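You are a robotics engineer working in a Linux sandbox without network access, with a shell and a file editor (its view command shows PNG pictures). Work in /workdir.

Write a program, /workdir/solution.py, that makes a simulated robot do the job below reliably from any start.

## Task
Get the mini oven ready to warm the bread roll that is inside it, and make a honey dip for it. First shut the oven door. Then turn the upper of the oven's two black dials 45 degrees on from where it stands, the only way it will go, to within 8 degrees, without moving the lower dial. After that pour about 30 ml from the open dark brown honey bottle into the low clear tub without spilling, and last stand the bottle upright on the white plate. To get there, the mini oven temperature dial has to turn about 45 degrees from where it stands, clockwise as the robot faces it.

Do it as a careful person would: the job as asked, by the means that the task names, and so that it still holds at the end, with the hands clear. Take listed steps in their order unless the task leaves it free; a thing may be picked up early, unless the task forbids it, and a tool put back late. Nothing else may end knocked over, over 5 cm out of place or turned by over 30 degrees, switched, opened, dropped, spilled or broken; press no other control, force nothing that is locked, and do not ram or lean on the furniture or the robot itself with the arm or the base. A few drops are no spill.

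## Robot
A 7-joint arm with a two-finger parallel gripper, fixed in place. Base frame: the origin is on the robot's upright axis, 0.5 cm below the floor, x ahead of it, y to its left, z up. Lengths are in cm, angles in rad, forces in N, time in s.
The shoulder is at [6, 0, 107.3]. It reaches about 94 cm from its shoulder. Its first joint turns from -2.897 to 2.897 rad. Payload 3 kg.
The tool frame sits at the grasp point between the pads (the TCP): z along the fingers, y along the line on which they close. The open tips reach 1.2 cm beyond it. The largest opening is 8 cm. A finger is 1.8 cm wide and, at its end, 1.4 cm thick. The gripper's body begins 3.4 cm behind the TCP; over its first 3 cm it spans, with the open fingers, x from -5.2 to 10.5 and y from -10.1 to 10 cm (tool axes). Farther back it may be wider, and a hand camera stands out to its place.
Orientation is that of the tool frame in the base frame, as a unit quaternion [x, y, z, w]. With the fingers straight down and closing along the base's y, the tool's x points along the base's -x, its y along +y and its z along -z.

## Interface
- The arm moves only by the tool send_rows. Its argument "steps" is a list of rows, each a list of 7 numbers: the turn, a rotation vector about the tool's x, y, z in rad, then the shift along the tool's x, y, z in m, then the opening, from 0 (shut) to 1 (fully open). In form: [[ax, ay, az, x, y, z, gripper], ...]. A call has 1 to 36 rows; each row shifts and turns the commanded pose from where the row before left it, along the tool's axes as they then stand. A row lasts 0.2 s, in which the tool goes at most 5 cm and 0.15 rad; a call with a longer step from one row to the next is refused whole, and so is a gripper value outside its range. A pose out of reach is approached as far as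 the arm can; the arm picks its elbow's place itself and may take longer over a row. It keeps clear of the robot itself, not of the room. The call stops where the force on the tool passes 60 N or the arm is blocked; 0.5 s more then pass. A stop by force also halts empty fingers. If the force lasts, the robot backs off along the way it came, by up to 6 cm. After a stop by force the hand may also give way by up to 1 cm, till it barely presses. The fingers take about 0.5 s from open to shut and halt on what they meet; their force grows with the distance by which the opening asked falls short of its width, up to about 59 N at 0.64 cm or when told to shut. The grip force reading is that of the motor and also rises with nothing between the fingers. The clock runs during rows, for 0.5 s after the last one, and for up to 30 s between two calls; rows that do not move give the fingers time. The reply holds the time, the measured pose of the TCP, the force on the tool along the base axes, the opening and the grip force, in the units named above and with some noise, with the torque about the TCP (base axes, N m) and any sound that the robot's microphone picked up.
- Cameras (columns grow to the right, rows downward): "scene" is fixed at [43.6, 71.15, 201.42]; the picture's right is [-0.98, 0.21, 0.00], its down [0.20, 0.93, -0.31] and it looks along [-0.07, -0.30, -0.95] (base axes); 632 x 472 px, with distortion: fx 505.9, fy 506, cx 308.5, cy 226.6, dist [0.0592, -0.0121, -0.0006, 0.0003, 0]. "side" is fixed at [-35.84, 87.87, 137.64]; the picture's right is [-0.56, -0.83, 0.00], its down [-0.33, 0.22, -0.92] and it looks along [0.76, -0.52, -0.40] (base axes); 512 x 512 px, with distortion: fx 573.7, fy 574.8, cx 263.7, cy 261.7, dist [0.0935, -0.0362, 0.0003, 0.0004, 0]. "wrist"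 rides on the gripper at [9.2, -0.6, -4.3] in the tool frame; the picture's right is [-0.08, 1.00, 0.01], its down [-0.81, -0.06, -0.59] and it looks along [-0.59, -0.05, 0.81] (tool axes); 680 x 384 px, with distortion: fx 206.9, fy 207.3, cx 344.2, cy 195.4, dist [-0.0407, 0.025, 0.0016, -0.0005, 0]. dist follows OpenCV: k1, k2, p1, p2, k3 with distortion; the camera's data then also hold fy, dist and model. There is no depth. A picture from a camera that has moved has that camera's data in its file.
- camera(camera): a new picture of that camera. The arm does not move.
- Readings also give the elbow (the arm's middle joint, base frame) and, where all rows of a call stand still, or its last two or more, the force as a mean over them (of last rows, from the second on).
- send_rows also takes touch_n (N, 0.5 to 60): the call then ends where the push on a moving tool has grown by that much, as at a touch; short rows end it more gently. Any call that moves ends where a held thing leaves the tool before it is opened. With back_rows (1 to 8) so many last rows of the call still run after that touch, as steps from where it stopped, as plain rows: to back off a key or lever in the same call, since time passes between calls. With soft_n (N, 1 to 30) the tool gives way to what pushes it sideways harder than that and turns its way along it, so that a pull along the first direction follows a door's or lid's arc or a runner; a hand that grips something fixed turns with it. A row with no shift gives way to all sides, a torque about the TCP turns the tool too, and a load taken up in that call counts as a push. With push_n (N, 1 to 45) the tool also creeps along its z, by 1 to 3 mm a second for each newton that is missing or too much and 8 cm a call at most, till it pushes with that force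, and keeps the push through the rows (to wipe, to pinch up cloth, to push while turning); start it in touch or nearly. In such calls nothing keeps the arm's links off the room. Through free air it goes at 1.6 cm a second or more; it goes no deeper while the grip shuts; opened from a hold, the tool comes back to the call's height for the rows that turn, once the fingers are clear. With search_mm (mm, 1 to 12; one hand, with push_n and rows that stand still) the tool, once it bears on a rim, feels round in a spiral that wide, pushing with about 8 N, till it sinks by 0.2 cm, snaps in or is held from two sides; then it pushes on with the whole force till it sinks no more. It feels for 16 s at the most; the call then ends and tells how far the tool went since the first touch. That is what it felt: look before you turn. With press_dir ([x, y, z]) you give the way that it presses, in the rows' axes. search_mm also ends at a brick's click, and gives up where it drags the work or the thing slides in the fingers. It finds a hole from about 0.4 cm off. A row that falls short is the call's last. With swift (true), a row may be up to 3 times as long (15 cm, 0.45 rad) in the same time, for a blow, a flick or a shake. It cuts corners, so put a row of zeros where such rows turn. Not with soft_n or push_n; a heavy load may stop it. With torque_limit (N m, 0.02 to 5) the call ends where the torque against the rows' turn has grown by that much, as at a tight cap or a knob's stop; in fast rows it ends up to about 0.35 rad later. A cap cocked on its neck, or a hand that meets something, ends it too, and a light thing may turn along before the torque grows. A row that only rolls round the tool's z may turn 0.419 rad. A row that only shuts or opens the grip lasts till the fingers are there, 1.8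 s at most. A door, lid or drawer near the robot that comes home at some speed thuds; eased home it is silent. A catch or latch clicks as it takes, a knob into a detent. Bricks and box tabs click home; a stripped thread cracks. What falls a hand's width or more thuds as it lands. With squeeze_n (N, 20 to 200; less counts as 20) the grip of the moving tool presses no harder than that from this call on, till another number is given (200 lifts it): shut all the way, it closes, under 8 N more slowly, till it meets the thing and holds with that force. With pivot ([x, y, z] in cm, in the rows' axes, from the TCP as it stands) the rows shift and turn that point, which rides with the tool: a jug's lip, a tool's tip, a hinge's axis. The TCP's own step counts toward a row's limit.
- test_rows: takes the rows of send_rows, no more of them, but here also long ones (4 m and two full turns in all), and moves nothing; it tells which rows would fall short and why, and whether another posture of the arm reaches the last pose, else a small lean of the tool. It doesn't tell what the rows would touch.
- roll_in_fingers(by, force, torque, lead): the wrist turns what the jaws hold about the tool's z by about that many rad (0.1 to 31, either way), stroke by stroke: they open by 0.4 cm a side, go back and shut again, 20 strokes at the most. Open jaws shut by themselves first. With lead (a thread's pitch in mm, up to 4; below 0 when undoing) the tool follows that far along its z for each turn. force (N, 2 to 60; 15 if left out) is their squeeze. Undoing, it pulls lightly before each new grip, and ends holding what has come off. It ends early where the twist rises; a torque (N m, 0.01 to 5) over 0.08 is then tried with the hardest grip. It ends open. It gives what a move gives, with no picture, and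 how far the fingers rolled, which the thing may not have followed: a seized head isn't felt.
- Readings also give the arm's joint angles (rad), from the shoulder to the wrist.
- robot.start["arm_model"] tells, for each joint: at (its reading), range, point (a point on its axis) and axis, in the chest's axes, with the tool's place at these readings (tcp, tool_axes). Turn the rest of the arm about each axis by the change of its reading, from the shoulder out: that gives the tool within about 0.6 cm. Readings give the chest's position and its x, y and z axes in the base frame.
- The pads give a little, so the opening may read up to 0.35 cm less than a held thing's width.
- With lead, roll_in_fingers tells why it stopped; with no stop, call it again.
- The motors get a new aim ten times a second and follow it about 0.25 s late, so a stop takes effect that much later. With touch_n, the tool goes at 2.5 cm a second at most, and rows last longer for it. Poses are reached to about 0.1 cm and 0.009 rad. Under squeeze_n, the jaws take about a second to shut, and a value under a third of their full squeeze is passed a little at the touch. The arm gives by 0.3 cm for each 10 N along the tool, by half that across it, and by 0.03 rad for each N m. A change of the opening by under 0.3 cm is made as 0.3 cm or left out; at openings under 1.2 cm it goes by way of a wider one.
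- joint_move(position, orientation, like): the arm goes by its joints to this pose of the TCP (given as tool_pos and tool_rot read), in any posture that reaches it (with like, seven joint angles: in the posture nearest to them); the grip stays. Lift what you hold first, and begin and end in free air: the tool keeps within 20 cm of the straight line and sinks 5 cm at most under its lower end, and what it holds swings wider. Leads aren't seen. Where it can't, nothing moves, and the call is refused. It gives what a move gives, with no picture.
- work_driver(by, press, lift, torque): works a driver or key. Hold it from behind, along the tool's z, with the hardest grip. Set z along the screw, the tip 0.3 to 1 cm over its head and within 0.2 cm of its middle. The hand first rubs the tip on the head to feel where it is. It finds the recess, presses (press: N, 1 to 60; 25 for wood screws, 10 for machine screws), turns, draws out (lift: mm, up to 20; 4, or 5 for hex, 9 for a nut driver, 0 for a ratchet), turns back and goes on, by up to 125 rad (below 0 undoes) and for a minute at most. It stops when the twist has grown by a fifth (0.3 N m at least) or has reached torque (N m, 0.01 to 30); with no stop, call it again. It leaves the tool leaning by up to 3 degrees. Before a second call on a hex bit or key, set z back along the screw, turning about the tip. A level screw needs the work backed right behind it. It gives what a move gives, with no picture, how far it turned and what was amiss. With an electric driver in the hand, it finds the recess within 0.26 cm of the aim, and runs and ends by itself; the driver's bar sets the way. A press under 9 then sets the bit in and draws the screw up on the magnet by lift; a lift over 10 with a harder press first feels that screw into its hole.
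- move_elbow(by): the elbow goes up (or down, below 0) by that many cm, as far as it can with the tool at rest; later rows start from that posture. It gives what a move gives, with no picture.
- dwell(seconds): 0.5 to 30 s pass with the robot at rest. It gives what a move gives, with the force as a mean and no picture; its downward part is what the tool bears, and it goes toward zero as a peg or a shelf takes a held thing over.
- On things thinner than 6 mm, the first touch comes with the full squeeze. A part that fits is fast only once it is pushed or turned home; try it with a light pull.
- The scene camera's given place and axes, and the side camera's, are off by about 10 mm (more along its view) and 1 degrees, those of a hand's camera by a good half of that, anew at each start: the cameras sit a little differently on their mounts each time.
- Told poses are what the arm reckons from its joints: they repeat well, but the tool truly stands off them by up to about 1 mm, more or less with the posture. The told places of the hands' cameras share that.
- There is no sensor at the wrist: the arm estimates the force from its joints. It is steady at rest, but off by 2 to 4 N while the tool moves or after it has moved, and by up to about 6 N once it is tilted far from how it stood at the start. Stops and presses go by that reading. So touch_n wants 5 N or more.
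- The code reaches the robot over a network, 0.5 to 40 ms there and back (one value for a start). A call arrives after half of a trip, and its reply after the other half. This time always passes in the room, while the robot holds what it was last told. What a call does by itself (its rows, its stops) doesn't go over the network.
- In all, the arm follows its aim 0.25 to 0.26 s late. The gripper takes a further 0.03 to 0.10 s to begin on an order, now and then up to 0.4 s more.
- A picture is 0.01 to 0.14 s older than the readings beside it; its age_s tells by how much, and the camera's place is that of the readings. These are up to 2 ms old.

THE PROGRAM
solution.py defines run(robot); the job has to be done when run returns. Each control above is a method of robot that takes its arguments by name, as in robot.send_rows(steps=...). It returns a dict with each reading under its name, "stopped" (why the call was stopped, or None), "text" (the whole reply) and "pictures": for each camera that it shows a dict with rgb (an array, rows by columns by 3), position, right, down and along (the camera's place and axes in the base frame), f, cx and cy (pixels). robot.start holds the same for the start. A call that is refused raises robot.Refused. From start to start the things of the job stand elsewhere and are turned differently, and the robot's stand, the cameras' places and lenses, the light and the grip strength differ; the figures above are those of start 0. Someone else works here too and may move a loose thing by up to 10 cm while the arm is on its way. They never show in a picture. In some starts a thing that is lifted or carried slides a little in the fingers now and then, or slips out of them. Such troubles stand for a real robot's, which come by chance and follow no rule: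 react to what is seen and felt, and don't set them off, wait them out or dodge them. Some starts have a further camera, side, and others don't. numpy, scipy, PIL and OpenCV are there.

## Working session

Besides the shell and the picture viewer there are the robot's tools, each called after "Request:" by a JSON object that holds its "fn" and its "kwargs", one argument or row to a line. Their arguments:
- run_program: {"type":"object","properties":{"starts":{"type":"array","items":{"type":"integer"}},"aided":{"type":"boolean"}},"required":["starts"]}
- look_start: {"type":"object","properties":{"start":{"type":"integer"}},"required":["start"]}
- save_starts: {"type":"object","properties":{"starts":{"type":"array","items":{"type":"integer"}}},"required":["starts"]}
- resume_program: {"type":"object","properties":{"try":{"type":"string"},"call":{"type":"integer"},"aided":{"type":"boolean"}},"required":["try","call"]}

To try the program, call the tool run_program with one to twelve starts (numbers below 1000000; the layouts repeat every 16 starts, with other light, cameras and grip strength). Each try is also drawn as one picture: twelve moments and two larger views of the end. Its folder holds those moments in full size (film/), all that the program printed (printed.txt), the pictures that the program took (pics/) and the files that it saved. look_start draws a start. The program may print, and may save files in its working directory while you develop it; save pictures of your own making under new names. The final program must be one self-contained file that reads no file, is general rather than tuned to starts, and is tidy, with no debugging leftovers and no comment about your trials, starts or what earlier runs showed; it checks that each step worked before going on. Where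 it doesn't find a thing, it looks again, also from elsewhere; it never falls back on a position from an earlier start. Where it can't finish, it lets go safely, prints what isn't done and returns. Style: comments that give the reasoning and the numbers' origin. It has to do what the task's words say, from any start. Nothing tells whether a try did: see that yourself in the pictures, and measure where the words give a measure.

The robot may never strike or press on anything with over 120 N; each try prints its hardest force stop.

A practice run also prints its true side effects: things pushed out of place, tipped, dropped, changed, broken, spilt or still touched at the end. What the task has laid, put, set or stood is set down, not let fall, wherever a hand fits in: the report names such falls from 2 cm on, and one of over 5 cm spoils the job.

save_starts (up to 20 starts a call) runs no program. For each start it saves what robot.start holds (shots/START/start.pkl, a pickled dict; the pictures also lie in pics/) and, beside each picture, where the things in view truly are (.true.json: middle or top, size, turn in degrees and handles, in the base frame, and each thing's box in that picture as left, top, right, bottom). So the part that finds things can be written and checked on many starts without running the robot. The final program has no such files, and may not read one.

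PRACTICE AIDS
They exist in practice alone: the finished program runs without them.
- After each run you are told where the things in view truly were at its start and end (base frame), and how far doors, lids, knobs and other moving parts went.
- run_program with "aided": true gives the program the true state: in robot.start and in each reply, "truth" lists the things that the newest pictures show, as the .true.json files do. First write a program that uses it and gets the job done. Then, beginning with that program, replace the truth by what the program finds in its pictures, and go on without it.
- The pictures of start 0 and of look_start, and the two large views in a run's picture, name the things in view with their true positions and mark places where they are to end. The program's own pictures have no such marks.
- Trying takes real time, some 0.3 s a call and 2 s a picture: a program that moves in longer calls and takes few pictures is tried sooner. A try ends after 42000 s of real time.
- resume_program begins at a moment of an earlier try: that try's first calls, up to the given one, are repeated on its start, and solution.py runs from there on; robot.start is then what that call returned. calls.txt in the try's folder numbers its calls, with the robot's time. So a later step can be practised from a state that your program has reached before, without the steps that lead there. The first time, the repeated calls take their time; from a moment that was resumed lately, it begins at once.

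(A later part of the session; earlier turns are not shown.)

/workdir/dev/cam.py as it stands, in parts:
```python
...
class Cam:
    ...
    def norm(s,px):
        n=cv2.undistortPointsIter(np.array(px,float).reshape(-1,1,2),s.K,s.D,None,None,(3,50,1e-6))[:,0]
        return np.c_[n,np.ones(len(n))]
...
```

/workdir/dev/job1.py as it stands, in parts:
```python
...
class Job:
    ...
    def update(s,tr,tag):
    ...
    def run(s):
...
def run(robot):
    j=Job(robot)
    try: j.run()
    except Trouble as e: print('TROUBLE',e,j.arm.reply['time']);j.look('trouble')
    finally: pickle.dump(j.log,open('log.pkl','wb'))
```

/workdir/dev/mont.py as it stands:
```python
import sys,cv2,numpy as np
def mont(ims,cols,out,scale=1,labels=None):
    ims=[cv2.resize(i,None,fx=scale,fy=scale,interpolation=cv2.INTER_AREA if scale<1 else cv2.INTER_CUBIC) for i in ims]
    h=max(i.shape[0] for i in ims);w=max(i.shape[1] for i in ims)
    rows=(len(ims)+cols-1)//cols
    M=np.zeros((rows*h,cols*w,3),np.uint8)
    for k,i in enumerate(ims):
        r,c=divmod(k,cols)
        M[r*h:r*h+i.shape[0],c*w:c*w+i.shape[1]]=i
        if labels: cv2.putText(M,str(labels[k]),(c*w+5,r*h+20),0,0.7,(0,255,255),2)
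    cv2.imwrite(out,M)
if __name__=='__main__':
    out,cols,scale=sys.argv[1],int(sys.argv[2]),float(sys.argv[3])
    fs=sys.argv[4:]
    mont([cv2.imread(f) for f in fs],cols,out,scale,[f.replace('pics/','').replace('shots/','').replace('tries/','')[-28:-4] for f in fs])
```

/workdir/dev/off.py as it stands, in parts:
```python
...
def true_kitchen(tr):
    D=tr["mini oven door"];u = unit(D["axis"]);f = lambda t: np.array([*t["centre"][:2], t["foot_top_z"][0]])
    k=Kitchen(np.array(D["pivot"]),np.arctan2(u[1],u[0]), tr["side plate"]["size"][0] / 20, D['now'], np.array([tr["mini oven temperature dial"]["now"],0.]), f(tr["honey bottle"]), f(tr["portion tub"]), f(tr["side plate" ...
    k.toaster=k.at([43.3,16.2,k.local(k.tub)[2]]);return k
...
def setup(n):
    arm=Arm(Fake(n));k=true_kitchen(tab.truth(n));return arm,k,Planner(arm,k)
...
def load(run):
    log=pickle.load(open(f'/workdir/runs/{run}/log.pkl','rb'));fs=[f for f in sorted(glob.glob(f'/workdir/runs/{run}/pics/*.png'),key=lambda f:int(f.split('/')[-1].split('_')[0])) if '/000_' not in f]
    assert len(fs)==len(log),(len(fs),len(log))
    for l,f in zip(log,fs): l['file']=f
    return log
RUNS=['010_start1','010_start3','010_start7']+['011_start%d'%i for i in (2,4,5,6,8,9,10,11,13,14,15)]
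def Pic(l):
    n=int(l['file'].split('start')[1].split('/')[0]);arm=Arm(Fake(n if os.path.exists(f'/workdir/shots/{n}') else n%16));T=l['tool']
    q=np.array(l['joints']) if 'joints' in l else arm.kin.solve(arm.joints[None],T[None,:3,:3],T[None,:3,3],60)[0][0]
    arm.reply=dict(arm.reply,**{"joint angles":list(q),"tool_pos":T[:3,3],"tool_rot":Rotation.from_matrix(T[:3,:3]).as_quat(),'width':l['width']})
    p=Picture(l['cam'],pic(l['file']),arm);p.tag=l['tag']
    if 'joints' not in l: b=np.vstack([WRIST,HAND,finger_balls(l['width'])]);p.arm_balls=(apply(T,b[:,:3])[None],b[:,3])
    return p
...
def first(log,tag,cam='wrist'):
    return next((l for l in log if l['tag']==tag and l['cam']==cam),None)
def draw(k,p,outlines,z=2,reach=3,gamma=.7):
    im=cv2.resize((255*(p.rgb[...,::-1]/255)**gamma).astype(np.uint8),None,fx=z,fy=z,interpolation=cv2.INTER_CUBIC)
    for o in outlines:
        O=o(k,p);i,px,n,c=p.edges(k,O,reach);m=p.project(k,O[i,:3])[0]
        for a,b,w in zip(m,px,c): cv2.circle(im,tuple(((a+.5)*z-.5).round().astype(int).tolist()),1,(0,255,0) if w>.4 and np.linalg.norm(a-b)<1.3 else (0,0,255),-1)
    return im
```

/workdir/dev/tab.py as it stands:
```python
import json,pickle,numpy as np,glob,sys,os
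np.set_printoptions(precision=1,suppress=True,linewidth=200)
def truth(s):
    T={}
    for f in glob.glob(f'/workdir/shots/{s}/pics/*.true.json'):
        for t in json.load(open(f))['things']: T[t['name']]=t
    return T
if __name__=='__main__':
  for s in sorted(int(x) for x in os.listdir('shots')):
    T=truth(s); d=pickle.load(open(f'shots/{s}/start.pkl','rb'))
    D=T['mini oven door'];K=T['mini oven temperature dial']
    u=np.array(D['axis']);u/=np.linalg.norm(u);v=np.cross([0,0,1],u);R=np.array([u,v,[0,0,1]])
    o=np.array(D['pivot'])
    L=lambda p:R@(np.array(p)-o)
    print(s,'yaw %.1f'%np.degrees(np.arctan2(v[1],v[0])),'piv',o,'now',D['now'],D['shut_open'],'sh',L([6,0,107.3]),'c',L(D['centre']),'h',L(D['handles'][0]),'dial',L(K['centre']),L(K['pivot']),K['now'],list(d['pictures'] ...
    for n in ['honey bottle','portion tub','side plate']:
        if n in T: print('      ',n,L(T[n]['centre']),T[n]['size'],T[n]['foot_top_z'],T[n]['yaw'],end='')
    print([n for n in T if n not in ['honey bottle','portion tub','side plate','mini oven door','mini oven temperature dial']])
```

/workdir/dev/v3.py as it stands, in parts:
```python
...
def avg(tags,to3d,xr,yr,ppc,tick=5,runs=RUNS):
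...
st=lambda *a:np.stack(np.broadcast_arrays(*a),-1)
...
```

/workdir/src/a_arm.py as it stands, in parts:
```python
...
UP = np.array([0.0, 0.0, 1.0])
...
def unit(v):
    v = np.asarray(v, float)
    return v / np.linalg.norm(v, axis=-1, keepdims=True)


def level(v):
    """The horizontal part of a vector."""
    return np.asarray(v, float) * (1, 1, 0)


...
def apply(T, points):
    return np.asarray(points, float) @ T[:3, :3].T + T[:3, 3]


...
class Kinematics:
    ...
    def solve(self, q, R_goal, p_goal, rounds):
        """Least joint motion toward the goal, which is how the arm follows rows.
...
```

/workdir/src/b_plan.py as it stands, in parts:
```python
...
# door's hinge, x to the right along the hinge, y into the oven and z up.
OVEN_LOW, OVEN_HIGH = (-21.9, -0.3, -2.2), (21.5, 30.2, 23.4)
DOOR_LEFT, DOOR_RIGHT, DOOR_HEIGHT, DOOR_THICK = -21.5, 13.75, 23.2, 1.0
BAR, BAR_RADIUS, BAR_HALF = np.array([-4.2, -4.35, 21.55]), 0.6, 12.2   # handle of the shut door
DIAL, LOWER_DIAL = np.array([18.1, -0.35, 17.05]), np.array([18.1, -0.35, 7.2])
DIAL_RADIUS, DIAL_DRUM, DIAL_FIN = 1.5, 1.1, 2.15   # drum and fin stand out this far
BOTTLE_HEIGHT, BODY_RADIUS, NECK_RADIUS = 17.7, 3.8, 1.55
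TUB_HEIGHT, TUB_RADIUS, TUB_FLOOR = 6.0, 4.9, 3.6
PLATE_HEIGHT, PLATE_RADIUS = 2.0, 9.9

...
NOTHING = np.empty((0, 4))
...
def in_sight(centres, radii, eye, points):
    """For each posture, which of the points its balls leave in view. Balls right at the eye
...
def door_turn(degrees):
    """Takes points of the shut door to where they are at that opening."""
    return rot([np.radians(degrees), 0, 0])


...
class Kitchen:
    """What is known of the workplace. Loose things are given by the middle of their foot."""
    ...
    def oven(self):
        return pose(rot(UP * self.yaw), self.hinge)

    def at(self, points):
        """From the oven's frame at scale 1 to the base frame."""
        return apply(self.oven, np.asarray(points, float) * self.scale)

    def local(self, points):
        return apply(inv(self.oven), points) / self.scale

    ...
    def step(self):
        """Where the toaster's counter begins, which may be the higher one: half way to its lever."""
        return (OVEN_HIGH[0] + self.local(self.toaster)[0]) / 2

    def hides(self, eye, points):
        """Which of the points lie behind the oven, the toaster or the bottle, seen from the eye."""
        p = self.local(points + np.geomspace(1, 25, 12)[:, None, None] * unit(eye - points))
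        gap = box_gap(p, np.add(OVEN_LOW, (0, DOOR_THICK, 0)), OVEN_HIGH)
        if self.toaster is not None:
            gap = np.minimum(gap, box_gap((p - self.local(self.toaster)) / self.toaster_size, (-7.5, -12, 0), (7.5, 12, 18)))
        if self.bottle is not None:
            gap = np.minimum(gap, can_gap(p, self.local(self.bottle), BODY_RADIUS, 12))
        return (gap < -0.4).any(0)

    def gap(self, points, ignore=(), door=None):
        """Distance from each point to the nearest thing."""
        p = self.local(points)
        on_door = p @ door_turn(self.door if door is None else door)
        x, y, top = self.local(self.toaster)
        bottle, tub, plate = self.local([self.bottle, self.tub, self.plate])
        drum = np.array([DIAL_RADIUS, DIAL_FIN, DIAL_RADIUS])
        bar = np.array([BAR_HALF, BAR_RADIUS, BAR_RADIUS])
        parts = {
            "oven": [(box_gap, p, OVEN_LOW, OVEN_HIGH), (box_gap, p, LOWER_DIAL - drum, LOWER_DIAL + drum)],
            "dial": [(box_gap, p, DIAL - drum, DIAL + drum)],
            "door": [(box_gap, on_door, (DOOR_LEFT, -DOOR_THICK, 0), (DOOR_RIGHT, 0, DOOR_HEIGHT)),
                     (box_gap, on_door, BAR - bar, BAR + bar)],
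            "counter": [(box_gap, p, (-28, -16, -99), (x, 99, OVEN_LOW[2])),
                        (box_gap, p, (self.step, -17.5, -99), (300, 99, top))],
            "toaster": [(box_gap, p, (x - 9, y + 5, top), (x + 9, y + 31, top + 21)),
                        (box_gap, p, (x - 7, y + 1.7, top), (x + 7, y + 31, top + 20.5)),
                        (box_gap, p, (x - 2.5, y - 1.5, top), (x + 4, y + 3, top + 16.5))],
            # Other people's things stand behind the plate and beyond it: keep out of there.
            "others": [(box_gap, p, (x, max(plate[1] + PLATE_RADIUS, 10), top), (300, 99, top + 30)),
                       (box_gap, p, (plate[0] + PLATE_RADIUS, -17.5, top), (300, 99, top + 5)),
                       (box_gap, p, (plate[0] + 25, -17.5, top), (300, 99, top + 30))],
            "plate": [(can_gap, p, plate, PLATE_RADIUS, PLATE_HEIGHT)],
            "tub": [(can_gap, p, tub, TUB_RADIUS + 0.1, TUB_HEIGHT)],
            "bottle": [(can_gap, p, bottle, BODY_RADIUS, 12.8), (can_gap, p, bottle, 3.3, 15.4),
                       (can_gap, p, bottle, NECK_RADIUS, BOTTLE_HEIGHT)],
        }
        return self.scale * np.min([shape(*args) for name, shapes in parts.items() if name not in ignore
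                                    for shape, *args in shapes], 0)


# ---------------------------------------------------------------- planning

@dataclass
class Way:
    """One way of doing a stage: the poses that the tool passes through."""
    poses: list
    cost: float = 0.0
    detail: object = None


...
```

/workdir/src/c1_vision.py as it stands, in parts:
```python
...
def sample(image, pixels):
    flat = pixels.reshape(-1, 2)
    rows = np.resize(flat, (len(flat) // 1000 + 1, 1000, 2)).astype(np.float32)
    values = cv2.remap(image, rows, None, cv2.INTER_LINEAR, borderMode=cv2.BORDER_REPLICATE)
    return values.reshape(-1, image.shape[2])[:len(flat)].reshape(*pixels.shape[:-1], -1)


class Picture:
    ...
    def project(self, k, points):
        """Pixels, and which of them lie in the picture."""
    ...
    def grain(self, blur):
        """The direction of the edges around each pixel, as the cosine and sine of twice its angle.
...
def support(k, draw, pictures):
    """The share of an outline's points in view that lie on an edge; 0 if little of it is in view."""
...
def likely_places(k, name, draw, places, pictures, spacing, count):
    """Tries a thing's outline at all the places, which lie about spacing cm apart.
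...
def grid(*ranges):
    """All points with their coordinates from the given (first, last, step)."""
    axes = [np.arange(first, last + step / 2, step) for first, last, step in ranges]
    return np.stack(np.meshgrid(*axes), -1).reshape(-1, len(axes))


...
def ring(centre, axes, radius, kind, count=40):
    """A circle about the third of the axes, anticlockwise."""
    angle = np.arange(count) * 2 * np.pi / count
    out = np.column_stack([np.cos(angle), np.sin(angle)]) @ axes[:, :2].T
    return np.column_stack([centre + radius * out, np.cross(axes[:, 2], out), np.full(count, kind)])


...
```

View /workdir/viz/a.png

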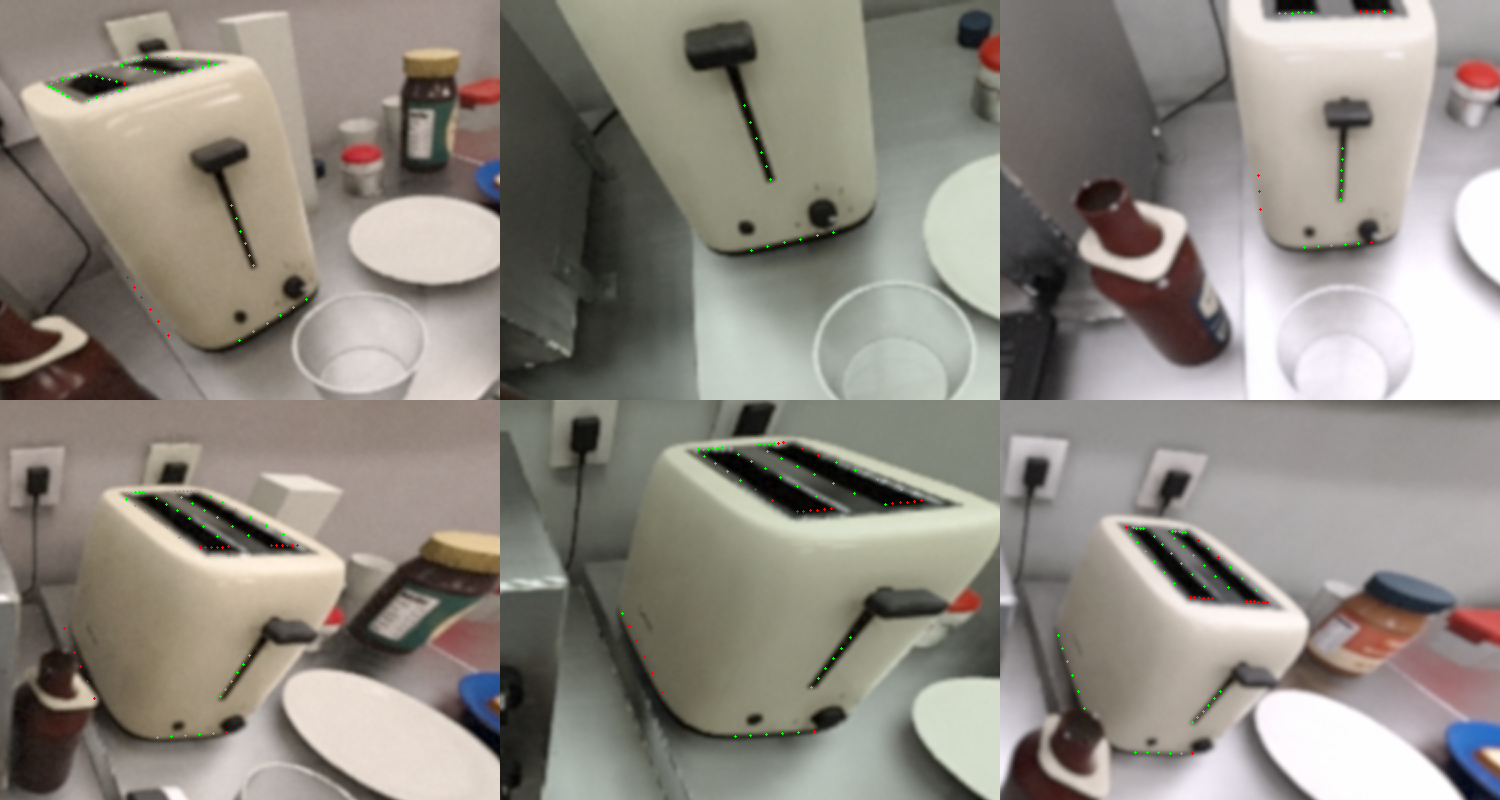

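```bash
cd /workdir && python - <<'EOF'
s=open('src/b_plan.py').read()
a=s.index('    def gap(self');b=s.index('# ---------------------------------------------------------------- planning')
s=s[:a]+'''    def gap(self, points, ignore=(), door=None):
        """Distance from each point to the nearest thing."""
        p = self.local(points)
        on_door = p @ door_turn(self.door if door is None else door)
        dial = np.array([DIAL_RADIUS, DIAL_FIN, DIAL_RADIUS])
        bar = np.array([BAR_HALF, BAR_RADIUS, BAR_RADIUS])
        parts = [("oven", box_gap, p, OVEN_LOW, OVEN_HIGH),
                 ("oven", box_gap, p, LOWER_DIAL - dial, LOWER_DIAL + dial),
                 ("dial", box_gap, p, DIAL - dial, DIAL + dial),
                 ("door", box_gap, on_door, DOOR_LOW, DOOR_HIGH),
                 ("door", box_gap, on_door, BAR - bar, BAR + bar),
                 ("counter", box_gap, p, (-28, COUNTER_FRONT, -99), (300, 99, -12))]
        if self.toaster is None:
            # Till the things on the counter are found, all the room over it counts as taken.
            parts += [("others", box_gap, p, (-28, COUNTER_FRONT, -99), (300, 99, OVEN_HIGH[2]))]
        else:
            toaster, tub, plate = self.local([self.toaster, self.tub, self.plate])
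            x, y, z = TOASTER * self.toaster_size
            top, on_toaster = tub[2], p - toaster
            parts += [("counter", box_gap, p, (-28, COUNTER_FRONT, -99), (self.step + 1, 99, OVEN_LOW[2])),
                      ("counter", box_gap, p, (self.step, COUNTER_FRONT, -99), (300, 99, top)),
                      # Two boxes for its round corners, and one for its lever and knob.
                      ("toaster", box_gap, on_toaster, (-x, 3 - y, 0), (x, y, z)),
                      ("toaster", box_gap, on_toaster, (1.2 - x, -y, 0), (x - 1.2, y, z)),
                      ("toaster", box_gap, on_toaster, (-2.5, -y - 3.4, 0), (4, 0, 0.82 * z)),
                      # Other people's things stand along the back and beyond the plate: keep out of there.
                      ("others", box_gap, p, (toaster[0], max(plate[1] + PLATE_RADIUS, 10), top), (300, 99, top + 30)),
                      ("others", box_gap, p, (plate[0] + PLATE_RADIUS, COUNTER_FRONT, top), (300, 99, top + 5)),
                      ("others", box_gap, p, (plate[0] + 25, COUNTER_FRONT, top), (300, 99, top + 30)),
                      ("plate", can_gap, p, plate, PLATE_RADIUS, PLATE_HEIGHT),
                      ("tub", can_gap, p, tub, TUB_RADIUS, TUB_HEIGHT)]
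        if self.bottle is not None:
            parts += [("bottle", can_gap, p, self.local(self.bottle), *size)
                      for size in ((BODY_RADIUS, 12.8), (3.3, 15.4), (NECK_RADIUS, BOTTLE_HEIGHT))]
        return self.scale * np.min([shape(*args) for name, shape, *args in parts if name not in ignore], 0)

    def ground(self, points):
        """The spots of the counters or the plate that lie under the points."""
        p = self.local(points)
        plate = self.local(self.plate)
        p[..., 2] = np.select([np.linalg.norm(level(p - plate), axis=-1) < PLATE_RADIUS, p[..., 0] > self.step],
                              [plate[2] + PLATE_FLOOR, plate[2]], OVEN_LOW[2])
        return self.at(p)


'''+s[b:]
s=s.replace("OVEN_LOW, OVEN_HIGH = (-21.9, -0.3, -2.2), (21.5, 30.2, 23.4)\nDOOR_LEFT, DOOR_RIGHT, DOOR_HEIGHT, DOOR_THICK = -21.5, 13.75, 23.2, 1.0","OVEN_LOW, OVEN_HIGH = (-21.0, -0.2, -2.2), (21.9, 30.5, 23.5)\nDOOR_LOW, DOOR_HIGH = (-21.6, -0.6, 0), (13.9, 0.8, 23.4)\nCOUNTER_FRONT = -17.5")
s=s.replace("(0, DOOR_THICK, 0)","(0, 1, 0)").replace("6.0, 4.9, 3.6","6.0, 5.0, 3.6").replace("PLATE_HEIGHT, PLATE_RADIUS = 2.0, 9.9","PLATE_HEIGHT, PLATE_RADIUS, PLATE_FLOOR = 2.0, 9.9, 0.55\nTOASTER = np.array([8.1, 13.4, 19.1])   # half width, half length, height")
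s=s.replace("(OVEN_HIGH[0] + self.local(self.toaster)[0]) / 2","(OVEN_HIGH[0] + self.local(self.toaster)[0]) / 2")
open('src/b_plan.py','w').write(s)
EOF
cat > src/c3_finding.py <<'EOF'


# ---------------------------------------------------------------- finding things

OVEN_FREEDOM = dict(hinge=3.0, yaw=0.05, door=3.0)


def room_direction(k, picture, height):
    """The direction, up to quarter turns, along which most level edges of the room run."""
    points = grid((-50, 140, 0.5), (-90, 140, 0.5), (height, height, 1))
    pixels, inside = picture.project(k, points)
    points, pixels = points[inside], pixels[inside]
    cos, sin = sample(picture.grain(2), pixels).T
    angle = np.arctan2(sin, cos) / 2
    stretch = np.stack([picture.project(k, points + step)[0] - pixels for step in np.eye(3)[:2]], -1)
    x, y = np.linalg.solve(stretch, np.stack([np.cos(angle), np.sin(angle)], -1)[..., None])[..., 0].T
    votes = np.bincount(np.round(np.degrees(np.arctan2(y, x))).astype(int) % 90, (cos ** 2 + sin ** 2) ** 2, 90)
    return np.radians(ndimage.gaussian_filter1d(votes, 1.5, mode="wrap").argmax())


def spot_oven(k, picture, shoulder):
    """Finds the oven roughly in the scene picture, anywhere within reach and facing the robot."""
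    places = shoulder + grid((-30, 104, 2), (-104, 104, 2), (-32, -8, 8))
    distance = np.linalg.norm(places - shoulder, axis=1)
    places = places[picture.project(k, places)[1] & (distance > 40) & (distance < 105)]
    direction = room_direction(k, picture, shoulder[2] - 20)
    for door in (88.0, 70.0, 50.0, 30.0):
        trials = []
        for yaw in direction + np.arange(4) * np.pi / 2:
            ahead = places[unit(level(places - shoulder)) @ (-np.sin(yaw), np.cos(yaw), 0) > 0.3]
            if len(ahead):
                guess = replace(k, yaw=yaw, door=door)
                trials += [replace(guess, hinge=place)
                           for _, place in likely_places(guess, "hinge", oven_with_door, ahead, [picture], 2, 6)]
        best = best_fit(trials, OVEN_FREEDOM, oven_with_door, [picture])
        return best
    return None


def best_fit(trials, free, draw, pictures):
    for trial in trials:
        fit(trial, free, [draw], pictures, (8, 5, 4, 3))
    return sorted([(support(trial, draw, pictures), trial) for trial in trials],key=lambda t:-t[0])
EOF
cat > dev/v7.py <<'EOF'
exec(open('/workdir/dev/off.py').read())
for n in sorted(int(x) for x in os.listdir('shots'))[int(sys.argv[1])::2]:
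    arm,kt,_=setup(n);p=Picture('scene',arm.reply['pictures']['scene'],arm);t=time.time()
    r=spot_oven(Kitchen(),p,arm.kin.shoulder);s,k=r[0]
    bad=lambda k:np.linalg.norm(k.hinge-kt.hinge)>10 or np.cos(k.yaw-kt.yaw)<.98
    print(n,'%.2f'%s,kt.local(k.hinge).round(1),'%.1f'%np.degrees(np.sin(k.yaw-kt.yaw)),'%.0f'%k.door,'false %.2f'%max(s for s,k in r if bad(k)),round(time.time()-t),'BAD'*int(bad(k)))
EOF
(python dev/v7.py 0 > /tmp/o1 2>&1 &  python dev/v7.py 1 > /tmp/o2 2>&1; wait); paste /tmp/o1 /tmp/o2 | sed 's/  */ /g'
```

```text
0 0.87 [-0.9 0.6 3.9] -0.2 87 false 0.52 1 	1 0.80 [ 2.2 -0.7 0.4] -0.4 93 false 0.48 1 
2 0.80 [0.7 0.2 2.7] -0.6 89 false 0.53 1 	3 0.71 [ 3.4 -0.4 -0.1] -1.1 87 false 0.58 1 
4 0.89 [-0.7 0.6 0.7] 0.6 87 false 0.42 1 	5 0.86 [-0.5 -0.7 -4.3] 1.2 86 false 0.37 1 
6 0.80 [ 0.4 3.3 -3.7] -1.0 88 false 0.59 1 	7 0.82 [0.4 0.8 3.7] -0.1 88 false 0.53 1 
8 0.79 [-1.5 -3.1 -1.4] 0.4 87 false 0.37 1 	9 0.79 [ 0.1 -1. 2.7] 0.4 92 false 0.42 1 
10 0.75 [-0.9 -2.4 1.6] -0.4 88 false 0.44 1 	11 0.78 [-1.2 -2.9 -2.9] 0.7 89 false 0.34 1 
12 0.84 [ 0.4 -1.8 0.8] 1.1 89 false 0.45 1 	13 0.79 [1.4 1.5 4.7] 0.3 94 false 0.59 1 
14 0.84 [-1.6 -0.1 0.3] 0.3 88 false 0.41 1 	15 0.73 [-1.9 -0.4 -1.2] 0.2 88 false 0.52 1 
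16 0.79 [ 1.6 -2.2 5.3] 0.2 88 false 0.58 1 	17 0.80 [ 1.4 -1.3 1.5] 0.0 90 false 0.55 1 
18 0.81 [ 1.5 -1.3 -0.9] 1.6 86 false 0.48 1 	19 0.77 [-1.1 1.2 0.5] -0.7 87 false 0.54 1 
20 0.84 [ 0.8 -0.3 -0. ] 1.4 87 false 0.42 1 	21 0.85 [-0. -0.1 -2.2] 0.3 88 false 0.56 1 
22 0.79 [-2.6 1. -1.6] 0.6 88 false 0.46 1 	23 0.87 [ 0.8 -0.8 4.9] 0.8 85 false 0.52 1 
24 0.79 [ 1.3 -1.3 -3.5] 0.3 87 false 0.50 1 	25 0.81 [ 0.4 -0.1 -1.4] 1.1 93 false 0.45 1 
26 0.79 [-3.8 -1.5 0.4] 0.8 86 false 0.55 1 	27 0.87 [-1.6 -1.1 -2. ] -0.6 90 false 0.56 1 
28 0.81 [ 0.7 -0.4 0.7] -0.3 92 false 0.54 1 	29 0.86 [-0.3 -0.5 2.6] -0.7 86 false 0.53 1 
30 0.71 [ 1. -1.2 -5. ] 1.5 92 false 0.45 1 	31 0.82 [-1.3 -1.5 -1.2] -0.2 89 false 0.53 1 
38 0.81 [-1.6 0.7 -4. ] 0.1 88 false 0.41 1 	39 0.85 [ 0.8 -2.2 3.5] 0.7 89 false 0.72 1 
42 0.77 [-2.7 1.9 0.7] -0.7 88 false 0.51 1 	47 0.79 [ 2.6 1.3 -1.4] -0.9 89 false 0.70 1 
54 0.82 [-2. 0.5 -3.4] -0.4 89 false 0.42 1 	55 0.82 [ 1.7 -1.3 3.2] 0.4 87 false 0.53 1 
63 0.83 [-2.8 0.5 -1.9] 0.1 87 false 0.60 1 	71 0.81 [-0.2 -0.8 2.8] -0.7 88 false 0.45 1 
```

```bash
cd /workdir && python - <<'EOF'
s=open('src/c3_finding.py').read()
a=s.index("        best = best_fit(")
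s=s[:a]+'''        if adopt_best(k, trials, OVEN_FREEDOM, oven_with_door, [picture], 0.62):
            return True
    return False


def adopt_best(k, trials, free, draw, pictures, least, looks_right=None):
    """Fits each trial kitchen, and makes the best supported one k's own if it is good enough."""
    for trial in trials:
        fit(trial, free, [draw], pictures, (8, 5, 4, 3))
    trials = [trial for trial in trials if looks_right is None or looks_right(trial, pictures)]
    scores = [support(trial, draw, pictures) for trial in trials]
    DEBUG.append((draw.__name__, scores, trials))
    if max(scores, default=0) < least:
        return False
    vars(k).update(vars(trials[np.argmax(scores)]))
    return True


def find(k, name, draw, places, spacing, pictures, free, least, looks_right=None):
    trials = [replace(k, **{name: place}) for _, place in likely_places(k, name, draw, places, pictures, spacing, 6)]
    return adopt_best(k, trials, free, draw, pictures, least, looks_right)


def colours(k, points, pictures):
    """The colours at those of the points that are in view, each against its picture's median colour."""
    found = [np.empty((0, 3))]
    for p in pictures:
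        pixels, inside = p.project(k, points)
        seen = inside & in_sight(*p.arm_balls, p.eye(k), points)[0] & ~k.hides(p.eye(k), points)
        found.append((sample(p.rgb, pixels)[seen] + 5) / (np.median(p.rgb[::4, ::4], (0, 1)) + 5))
    return np.vstack(found)


def plate_is_white(k, pictures):
    rim = colours(k, ring(k.plate + 1.5 * UP, np.eye(3), 0.85 * PLATE_RADIUS * k.scale, EDGE)[:, :3], pictures)
    DEBUG.append(('white', np.median(rim.min(1) / rim.max(1)), np.median(rim)))
    return len(rim) > 10 and np.median(rim.min(1) / rim.max(1)) > 0.75 and np.median(rim) > 0.9


def bottle_is_brown(k, pictures):
    """It stands free, and its wall is dark and, where no label or mirror image covers it, reddish."""
    wall = colours(k, np.vstack([ring(k.bottle + h * k.scale * UP, np.eye(3), r * k.scale, EDGE, 16)[:, :3]
                                 for h, r in ((4, 3.5), (8, 3.5), (11.5, 3.5), (12.5, 3.2), (16.5, 1.3))]), pictures)
    if len(wall) < 10 or k.gap(k.bottle + 10 * UP, ("bottle", "others")) < BODY_RADIUS - 1.5:
        return False
    DEBUG.append(('brown', np.percentile(wall[:, 1], 30), np.percentile(wall[:, 0] / wall[:, 1], 80)))
    return np.percentile(wall[:, 1], 30) < 0.6 and np.percentile(wall[:, 0] / wall[:, 1], 80) > 1.2


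def around(k, place, reach, spacing):
    return place + grid((-reach, reach, spacing), (-reach, reach, spacing), (0, 0, 1)) @ k.oven[:3, :3].T


def find_oven(k, pictures):
    """From a rough place, which may be 6 cm off."""
    places = k.hinge + grid(*[(-7, 7, 1)] * 3)
    return find(k, "hinge", oven_with_door, places, 1, pictures, OVEN_FREEDOM, 0.5)


def find_plate(k, pictures):
    if k.plate is None:
        places, free = k.at(grid((32, 100, 1.5), (-12, 24, 1.5), (-12, 8, 2))), 2.0
    else:
        places, free = around(k, k.plate, 12, 1.5), (2, 2, 0)
    return find(k, "plate", plate_outline, places, 1.5, pictures, dict(plate=free), 0.45, plate_is_white)


def find_tub(k, pictures):
    top = k.local(k.plate)[2]
    places = k.at(grid((30, 75, 0.7), (-16, 8, 0.7), (top, top, 1))) if k.tub is None else around(k, k.tub, 12, 0.7)
    return find(k, "tub", tub_outline, places, 0.7, pictures, dict(tub=(1, 1, 0)), 0.25)


def find_toaster(k, pictures):
    top = k.local(k.plate)[2]
    places = k.at(grid((32, 60, 1), (6, 30, 1), (top, top, 1)))
    sized = [replace(k, toaster_size=np.full(3, size)) for size in np.arange(0.84, 1.21, 0.04)]
    trials = [replace(guess, toaster=place) for guess in sized
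              for _, place in likely_places(guess, "toaster", toaster_outline, places, pictures, 1, 1)]
    return adopt_best(k, trials, dict(toaster=(1, 1, 0), toaster_size=0.05), toaster_outline, pictures, 0.45)


def find_bottle(k, pictures):
    """The silhouette depends on the side it is seen from, so a wide stretch is searched patch by patch."""
    if k.bottle is None:
        patches = k.at(grid((-20, 55, 12.5), (-10, 3, 12.5), (0, 0, 1)))
    else:
        patches = around(k, k.bottle, 10, 10)
    unknown = replace(k, bottle=None)
    found = sorted((best for patch in patches for best in likely_places(
        unknown, "bottle", bottle_outline, k.ground(around(k, patch, 6.3, 0.7)), pictures, 0.7, 3)), key=lambda b: -b[0])
    return adopt_best(k, [replace(k, bottle=place) for _, place in found[:10]], dict(bottle=(1, 1, 0)),
                      bottle_outline, pictures, 0.45, bottle_is_brown)
DEBUG=[]
'''
open('src/c3_finding.py','w').write(s)
EOF
cat > dev/dbg.py <<'EOF'
def dbg(name):
    """best score, best clearly different, colour stats"""
    n,sc,tr=DEBUG[-1];col=[np.round(d[1:],2).tolist() for d in DEBUG if d[0] in('white','brown')];DEBUG.clear()
    if not sc: return name+' NOTHING'
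    b=getattr(tr[np.argmax(sc)],name)
    return '%s %.2f/%.2f'%(name[:3],max(sc),max([s for s,t in zip(sc,tr) if np.linalg.norm(getattr(t,name)-b)>1],default=0))+(str(col[0]) if col else '')
def errs(k,kt,names=('bottle','tub','plate')):
    f=lambda a,b:str((10*(kt.local(a)-kt.local(b))).round().astype(int))
    return 's%+.3f'%(k.scale-kt.scale)+' dial'+f(k.at(DIAL),kt.at(DIAL))+' bar'+f(k.at(door_turn(k.door)@BAR),kt.at(door_turn(kt.door)@BAR))+''.join(' '+n[:3]+f(getattr(k,n),getattr(kt,n)) for n in names)
EOF
cat > dev/v8.py <<'EOF'
exec(open('/workdir/dev/off.py').read());exec(open('/workdir/dev/dbg.py').read())
CAM=dict(wrist=(.01,)*3+(.7,)*3,scene=(.02,)*3+(1,1,2))
for run in RUNS:
    log=load(run);kt=true_kitchen(log[1]['truth']);arm,_,_=setup(int(run.split('start')[1]));k=Kitchen();t=time.time();o=[]
    sp=Picture('scene',arm.reply['pictures']['scene'],arm);spot_oven(k,sp,arm.kin.shoulder)
    ps=[Pic(first(log,t)) for t in ('front','top','tub')]
    find_oven(k,ps[:1]);o.append(dbg('hinge'))
    fit(k,dict(scene=CAM['scene']),[oven_with_door],[sp],(16,12,8,4))
    fit(k,dict(wrist=(0,0,0,.7,.7,.7)),[finger_outline],ps,(24,16,10,6,4));o.append('fing %.2f'%support(k,finger_outline,ps))
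    fit(k,dict(OVEN_FREEDOM,scale=.03,**CAM),[oven_with_door,finger_outline],ps+[sp],(8,6,4,3))
    for f,n in ((find_plate,'plate'),(find_tub,'tub'),(find_toaster,'toaster'),(find_bottle,'bottle')): f(k,ps+[sp]);o.append(dbg(n))
    fit(k,dict(OVEN_FREEDOM,scale=.03,**CAM,plate=1,tub=1,bottle=1),[oven_with_door,finger_outline,plate_outline,tub_outline,bottle_outline],ps+[sp],(6,4,3))
    print(run[9:],*o,'sc %.2f'%support(k,oven_with_door,[sp]),'\n      ',errs(k,kt),round(time.time()-t))
EOF
python dev/v8.py 2>&1 | sed 's/  */ /g'
```

```text
1 hin 0.77/0.54 fing 0.76 pla 0.81/0.00[0.9, 2.04] tub 0.38/0.12 toa 0.68/0.60 bot 0.77/0.49[0.22, 1.91] sc 0.85 
 s+0.008 dial[2 1 4] bar[ 1 -2 7] bot[3 0 4] tub[ 1 -1 9] pla[0 0 7] 7
3 hin 0.82/0.58 fing 0.82 pla 0.77/0.27[0.96, 2.04] tub 0.48/0.24 toa 0.59/0.56 bot 0.71/0.46[0.21, 1.85] sc 0.57 
 s+0.010 dial[5 2 5] bar[ 3 -1 7] bot[5 0 3] tub[ 4 -1 6] pla[6 0 5] 6
7 hin 0.81/0.70 fing 0.89 pla 0.90/0.00[0.2, 0.51] tub 0.59/0.16 toa 0.75/0.41 bot 0.74/0.54[0.16, 1.6] sc 0.84 
 s+0.003 dial[ 0 0 -1] bar[-2 0 1] bot[ 0 2 -4] tub[-2 -1 1] pla[-1 -1 1] 7
2 hin 0.87/0.53 fing 0.93 pla 0.78/0.28[0.94, 1.78] tub 0.44/0.36 toa 0.66/0.61 bot 0.72/0.49[0.23, 1.71] sc 0.77 
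 s+0.010 dial[ 0 0 -2] bar[-2 -2 -4] bot[-1 1 0] tub[-1 -1 0] pla[-1 0 -1] 7
4 hin 0.85/0.62 fing 0.78 pla 0.87/0.00[0.94, 2.0] tub 0.51/0.14 toa 0.72/0.67 bot 0.77/0.39[0.22, 1.75] sc 0.87 
 s+0.001 dial[-2 0 0] bar[-2 -2 3] bot[-2 0 1] tub[-3 0 1] pla[-3 0 0] 6
5 hin 0.74/0.58 fing 0.72 pla 0.79/0.00[0.96, 1.93] tub 0.56/0.18 toa 0.80/0.67 bot 0.67/0.53[0.16, 1.8] sc 0.84 
 s+0.009 dial[2 2 4] bar[ 1 -3 10] bot[ 2 -1 4] tub[ 0 -1 6] pla[2 0 6] 7
6 hin 0.69/0.49 fing 0.92 pla 0.69/0.31[0.92, 2.01] tub 0.45/0.19 toa 0.62/0.61 bot 0.62/0.38[0.17, 1.87] sc 0.55 
 s+0.002 dial[-1 0 0] bar[-2 0 -1] bot[-1 1 -1] tub[-1 -1 1] pla[-2 -1 1] 7
8 hin 0.80/0.58 fing 0.95 pla 0.72/0.25[0.92, 2.24] tub 0.50/0.20 toa 0.57/0.45 bot 0.62/0.31[0.22, 1.76] sc 0.61 
 s+0.005 dial[0 0 1] bar[-2 0 -2] bot[0 1 1] tub[0 0 2] pla[ 0 -1 2] 6
9 hin 0.76/0.54 fing 0.73 pla 0.75/0.39[0.97, 2.29] tub 0.47/0.33 toa 0.62/0.47 bot 0.69/0.36[0.2, 1.75] sc 0.76 
 s+0.005 dial[3 1 5] bar[ 2 -2 10] bot[ 3 -1 6] tub[ 1 -1 6] pla[ 2 -1 5] 6
10 hin 0.72/0.60 fing 0.95 pla 0.79/0.51[0.97, 2.1] tub 0.52/0.18 toa 0.60/0.29 bot 0.69/0.00[0.18, 1.81] sc 0.77 
 s+0.011 dial[ 0 1 -2] bar[-2 -1 -3] bot[ 0 1 -1] tub[-1 -1 1] pla[ 2 0 -2] 6
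11 hin 0.81/0.54 fing 0.97 pla 0.83/0.00[0.22, 0.66] tub 0.43/0.14 toa 0.69/0.55 bot 0.67/0.38[0.2, 1.72] sc 0.82 
 s+0.003 dial[ 0 -1 -1] bar[-2 -1 1] bot[-1 1 -4] tub[-1 -1 3] pla[-3 -2 2] 6
13 hin 0.73/0.62 fing 0.27 pla 0.64/0.37[0.95, 1.76] tub 0.36/0.23 toa 0.57/0.48 bot 0.54/0.31[0.19, 1.69] sc 0.73 
 s-0.004 dial[ 8 16 -7] bar[ 4 22 -7] bot[ 5 14 -2] tub[ 7 9 -7] pla[ 5 2 -6] 7
14 hin 0.82/0.56 fing 0.63 pla 0.68/0.50[0.97, 1.85] tub 0.40/0.19 toa 0.68/0.64 bot 0.77/0.44[0.21, 1.73] sc 0.66 
 s+0.009 dial[2 0 1] bar[ 2 -4 -1] bot[ 0 -1 -2] tub[ 1 -2 4] pla[ 2 -1 2] 6
15 hin 0.82/0.67 fing 0.96 pla 0.78/0.30[0.97, 2.1] tub 0.50/0.11 toa 0.63/0.41 bot 0.65/0.36[0.2, 1.97] sc 0.69 
 s+0.006 dial[ 0 0 -1] bar[-1 -1 -3] bot[0 0 0] tub[-1 -2 2] pla[ 0 -1 1] 7
```

```bash
cd /workdir && python - <<'EOF'
s=open('src/c3_finding.py').read()
s=s.replace('''def find_oven(k''','''def find_fingers(k, pictures):
    """Where the hand camera sits, roughly: at the shift that puts the white fingers and their black pads right."""
    shifts = grid(*[(-2.1, 2.1, 0.15)] * 3)
    white, black = [(1.07, -0.3), (1.07, 0.7), (1.6, -1.3), (2.0, -2.0)], [(0.55, -0.3), (0.55, 0.75)] * 2
    contrast = 0
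    for p in pictures:
        marks = apply(p.tool, [(0.9, side * (p.width / 2 + y), z) for y, z in white + black for side in (-1, 1)])
        pixels = p.project(Kitchen(), marks - (shifts @ p.told[:3, :3].T)[:, None])[0]
        contrast += sample(cv2.GaussianBlur(p.rgb, (0, 0), 3), pixels).mean(2) @ np.repeat((1, -1), 8)
    k.wrist = np.r_[0, 0, 0, shifts[contrast.argmax()]]
    fit(k, dict(wrist=(0, 0, 0, 0.5, 0.5, 0.5)), [finger_outline], pictures, (8, 6, 4))


def find_oven(k''')
open('src/c3_finding.py','w').write(s)
s=open('dev/v8.py').read()
s=s.replace("    fit(k,dict(wrist=(0,0,0,.7,.7,.7)),[finger_outline],ps,(24,16,10,6,4));","    ").replace("    find_oven(","    find_fingers(k,ps[:1]);find_oven(")
s=s.replace("print(run[9:],*o,'sc %.2f'%support(k,oven_with_door,[sp]),'\\n      ',","print(run[9:],o[1],'sc %.2f'%support(k,oven_with_door,[sp]),'%.1f'%k.door,")
open('dev/v8.py','w').write(s)
EOF
python dev/v8.py 2>&1 | sed 's/  */ /g'
```

```text
1 fing 0.94 sc 0.86 87.3 s+0.003 dial[-1 -1 -1] bar[-2 -1 1] bot[ 0 1 -2] tub[-2 -1 3] pla[-4 -2 1] 7
3 fing 0.86 sc 0.79 87.8 s+0.006 dial[1 1 0] bar[-1 0 0] bot[ 1 1 -2] tub[-1 0 1] pla[ 1 -1 0] 6
7 fing 0.85 sc 0.86 87.2 s+0.003 dial[ 0 0 -1] bar[-2 0 1] bot[ 0 3 -4] tub[-2 -1 1] pla[-2 -1 1] 7
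2 fing 0.91 sc 0.75 88.2 s+0.010 dial[ 0 0 -2] bar[-2 -2 -5] bot[-1 1 0] tub[-1 -1 0] pla[ 0 0 -1] 7
4 fing 0.76 sc 0.86 87.2 s+0.001 dial[-2 -1 0] bar[-3 -1 3] bot[-2 0 1] tub[-3 -1 1] pla[-3 0 0] 7
5 fing 0.96 sc 0.86 87.8 s+0.004 dial[-2 -1 -1] bar[-3 -1 -1] bot[-2 1 -2] tub[-3 0 0] pla[-2 0 0] 7
6 fing 0.89 sc 0.84 88.1 s+0.004 dial[-1 0 0] bar[-2 0 -1] bot[-1 1 0] tub[-1 0 1] pla[-1 0 1] 7
8 fing 0.85 sc 0.62 88.3 s+0.005 dial[ 0 -1 1] bar[-2 0 -1] bot[0 0 1] tub[0 0 2] pla[ 0 -1 2] 7
9 fing 0.95 sc 0.73 87.7 s+0.001 dial[0 0 1] bar[-1 0 2] bot[ 0 0 -1] tub[-2 -1 1] pla[-2 -1 1] 6
10 fing 0.90 sc 0.77 87.8 s+0.011 dial[ 0 1 -2] bar[-2 -1 -3] bot[ 0 1 -1] tub[-1 -1 1] pla[ 2 0 -2] 6
11 fing 0.95 sc 0.50 87.2 s+0.000 dial[-1 -2 -1] bar[-1 -1 2] bot[-1 2 -4] tub[-2 -1 3] pla[-3 -3 2] 7
13 fing 0.85 sc 0.73 87.9 s+0.005 dial[-1 1 -1] bar[-1 -1 -1] bot[-1 0 1] tub[-2 0 0] pla[-2 -1 1] 7
14 fing 0.83 sc 0.85 87.8 s+0.004 dial[ 0 0 -1] bar[ 0 -2 -2] bot[-2 0 -5] tub[-2 -1 0] pla[-2 -1 -1] 6
15 fing 0.84 sc 0.70 88.3 s+0.006 dial[ 0 0 -1] bar[-1 -1 -3] bot[0 0 0] tub[-1 -2 3] pla[ 0 -1 1] 6
```

```bash
cd /workdir && cat > dev/v9.py <<'EOF'
__name__='x';exec(open('/workdir/dev/v3.py').read())
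ims=[];R=[RUNS[i] for i in (0,2,3,4,6,8,9,11,13)]
for tag,D in (('dial0',DIAL),('dial1',DIAL),('dial1',LOWER_DIAL),('dialpost',DIAL)):
  for run in R: ims.append(avg([tag],lambda k,p,X,Y:k.at(D+st(X,-2.15,Y)),(-2.5,2.5),(-2.2,3.5),34,50,[run]))
mont(ims,len(R),'viz/a.png')
EOF
python dev/v9.py
```

```text
(no output)
```

View /workdir/viz/a.png

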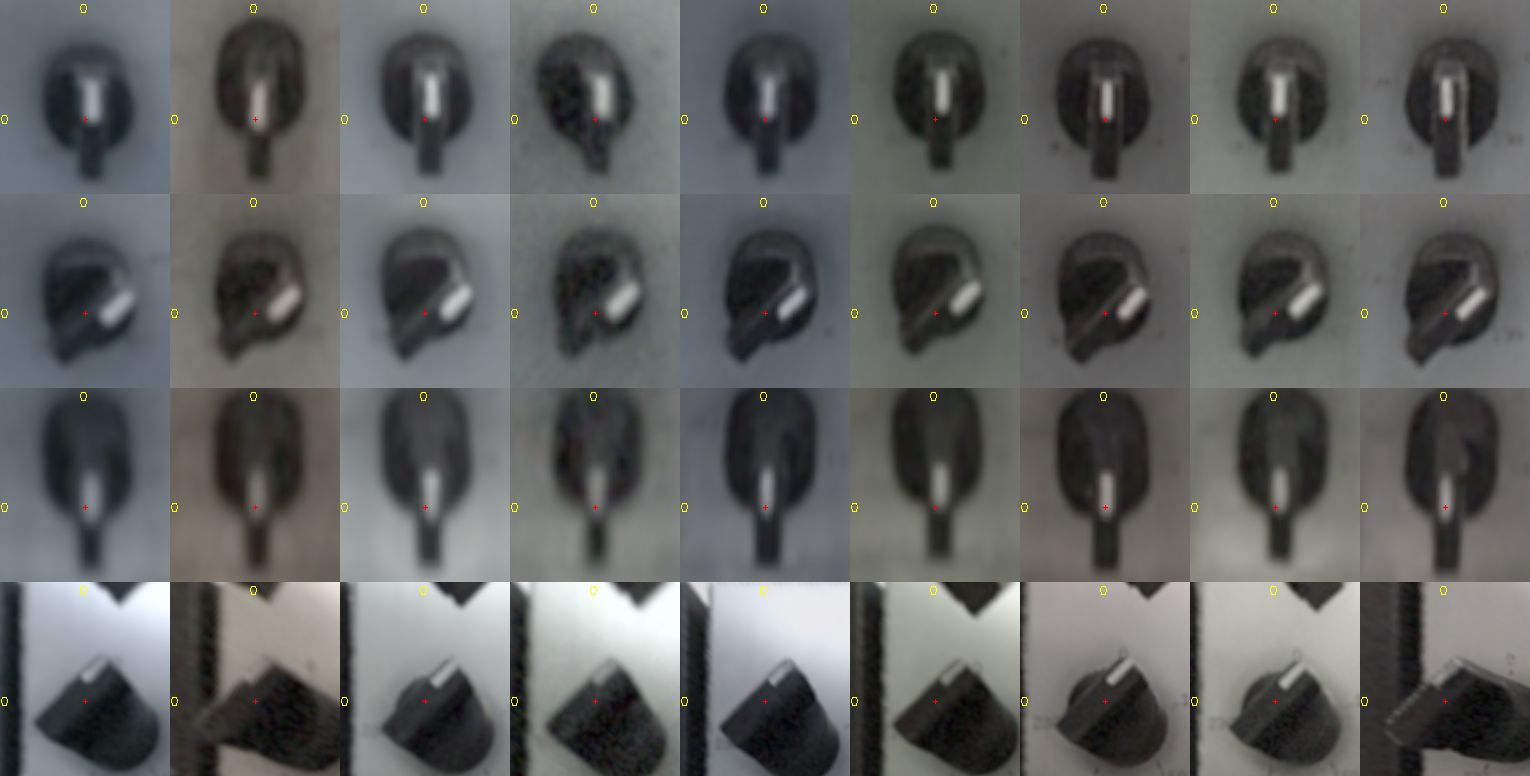

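```bash
cd /workdir && python - <<'EOF'
s=open('src/b_plan.py').read()
s=s.replace("np.array([18.1, -0.35, 17.05]), np.array([18.1, -0.35, 7.2])","np.array([18.2, -0.35, 17.1]), np.array([18.2, -0.35, 7.2])").replace("1.5, 1.1, 2.15","1.5, 1.1, 2.55")
open('src/b_plan.py','w').write(s)
s=open('src/c3_finding.py').read()
s=s.replace("DEBUG=[]\n",'''

def dial_angle(k, picture, centre):
    """Degrees clockwise from the top at which a dial's white mark stands: the angle, and the small
    shift, at which a line along the fin is brightest against the black on both sides of it."""
    angles = np.radians(np.arange(-180, 180))[:, None, None, None, None]
    along = np.sin(angles) * (1, 0, 0) + np.cos(angles) * UP
    across = np.cross(along, (0, 1, 0))
    points = (centre + grid((-0.4, 0.4, 0.08), (-DIAL_FIN, -DIAL_FIN, 1), (-0.4, 0.4, 0.08))[:, None, None]
              + np.linspace(0.3, 1.3, 5)[:, None, None] * along + np.array([[-0.3], [0], [0.3]]) * across)
    left, middle, right = np.moveaxis(sample(picture.rgb, picture.project(k, k.at(points))[0]).mean(-1), -1, 0)
    contrast = (middle - np.maximum(left, right)).mean(-1).max(1)
    if contrast.max() < 10:
        return None
    return ndimage.gaussian_filter1d(contrast, 4, mode="wrap").argmax() - 180.0
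DEBUG=[]
''')
open('src/c3_finding.py','w').write(s)
EOF
cat > dev/v10.py <<'EOF'
exec(open('/workdir/dev/off.py').read())
cal=pickle.load(open('dev/cal.pkl','rb'))
for run in RUNS:
    log=load(run);k=true_kitchen(log[1]['truth']);k.wrist=cal[run];t=time.time()
    if first(log,'dial1'): print(run,[dial_angle(k,Pic(first(log,t)),D) for D in (DIAL,LOWER_DIAL) for t in ('dial0','dial1')],first(log,'dial1')['truth']['mini oven temperature dial']['now'],round(time.time()-t,1))
EOF
python dev/v10.py
```

```text
010_start1 [np.float64(-2.0), np.float64(45.0), np.float64(-1.0), np.float64(-1.0)] 45.6 0.5
010_start3 [np.float64(-1.0), np.float64(45.0), np.float64(-4.0), np.float64(-3.0)] 44.4 0.5
010_start7 [np.float64(2.0), np.float64(42.0), np.float64(1.0), np.float64(1.0)] 45.2 0.5
011_start2 [np.float64(-2.0), np.float64(42.0), np.float64(-1.0), np.float64(0.0)] 44.8 0.5
011_start4 [np.float64(-4.0), np.float64(40.0), np.float64(-6.0), np.float64(1.0)] 44.7 0.5
011_start5 [np.float64(-3.0), np.float64(44.0), np.float64(-1.0), np.float64(-1.0)] 45.4 0.5
011_start6 [np.float64(3.0), np.float64(41.0), np.float64(0.0), np.float64(1.0)] 45.1 0.5
011_start8 [np.float64(-1.0), np.float64(42.0), np.float64(1.0), np.float64(2.0)] 44.4 0.5
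011_start9 [np.float64(0.0), np.float64(41.0), np.float64(0.0), np.float64(0.0)] 45.5 0.5
011_start10 [np.float64(0.0), np.float64(39.0), np.float64(0.0), np.float64(0.0)] 44.5 0.5
011_start13 [np.float64(1.0), np.float64(42.0), np.float64(0.0), np.float64(0.0)] 45.3 0.5
011_start14 [np.float64(-3.0), np.float64(43.0), np.float64(0.0), np.float64(-2.0)] 45.1 0.5
011_start15 [np.float64(-2.0), np.float64(44.0), np.float64(1.0), np.float64(1.0)] 44.8 0.5
```

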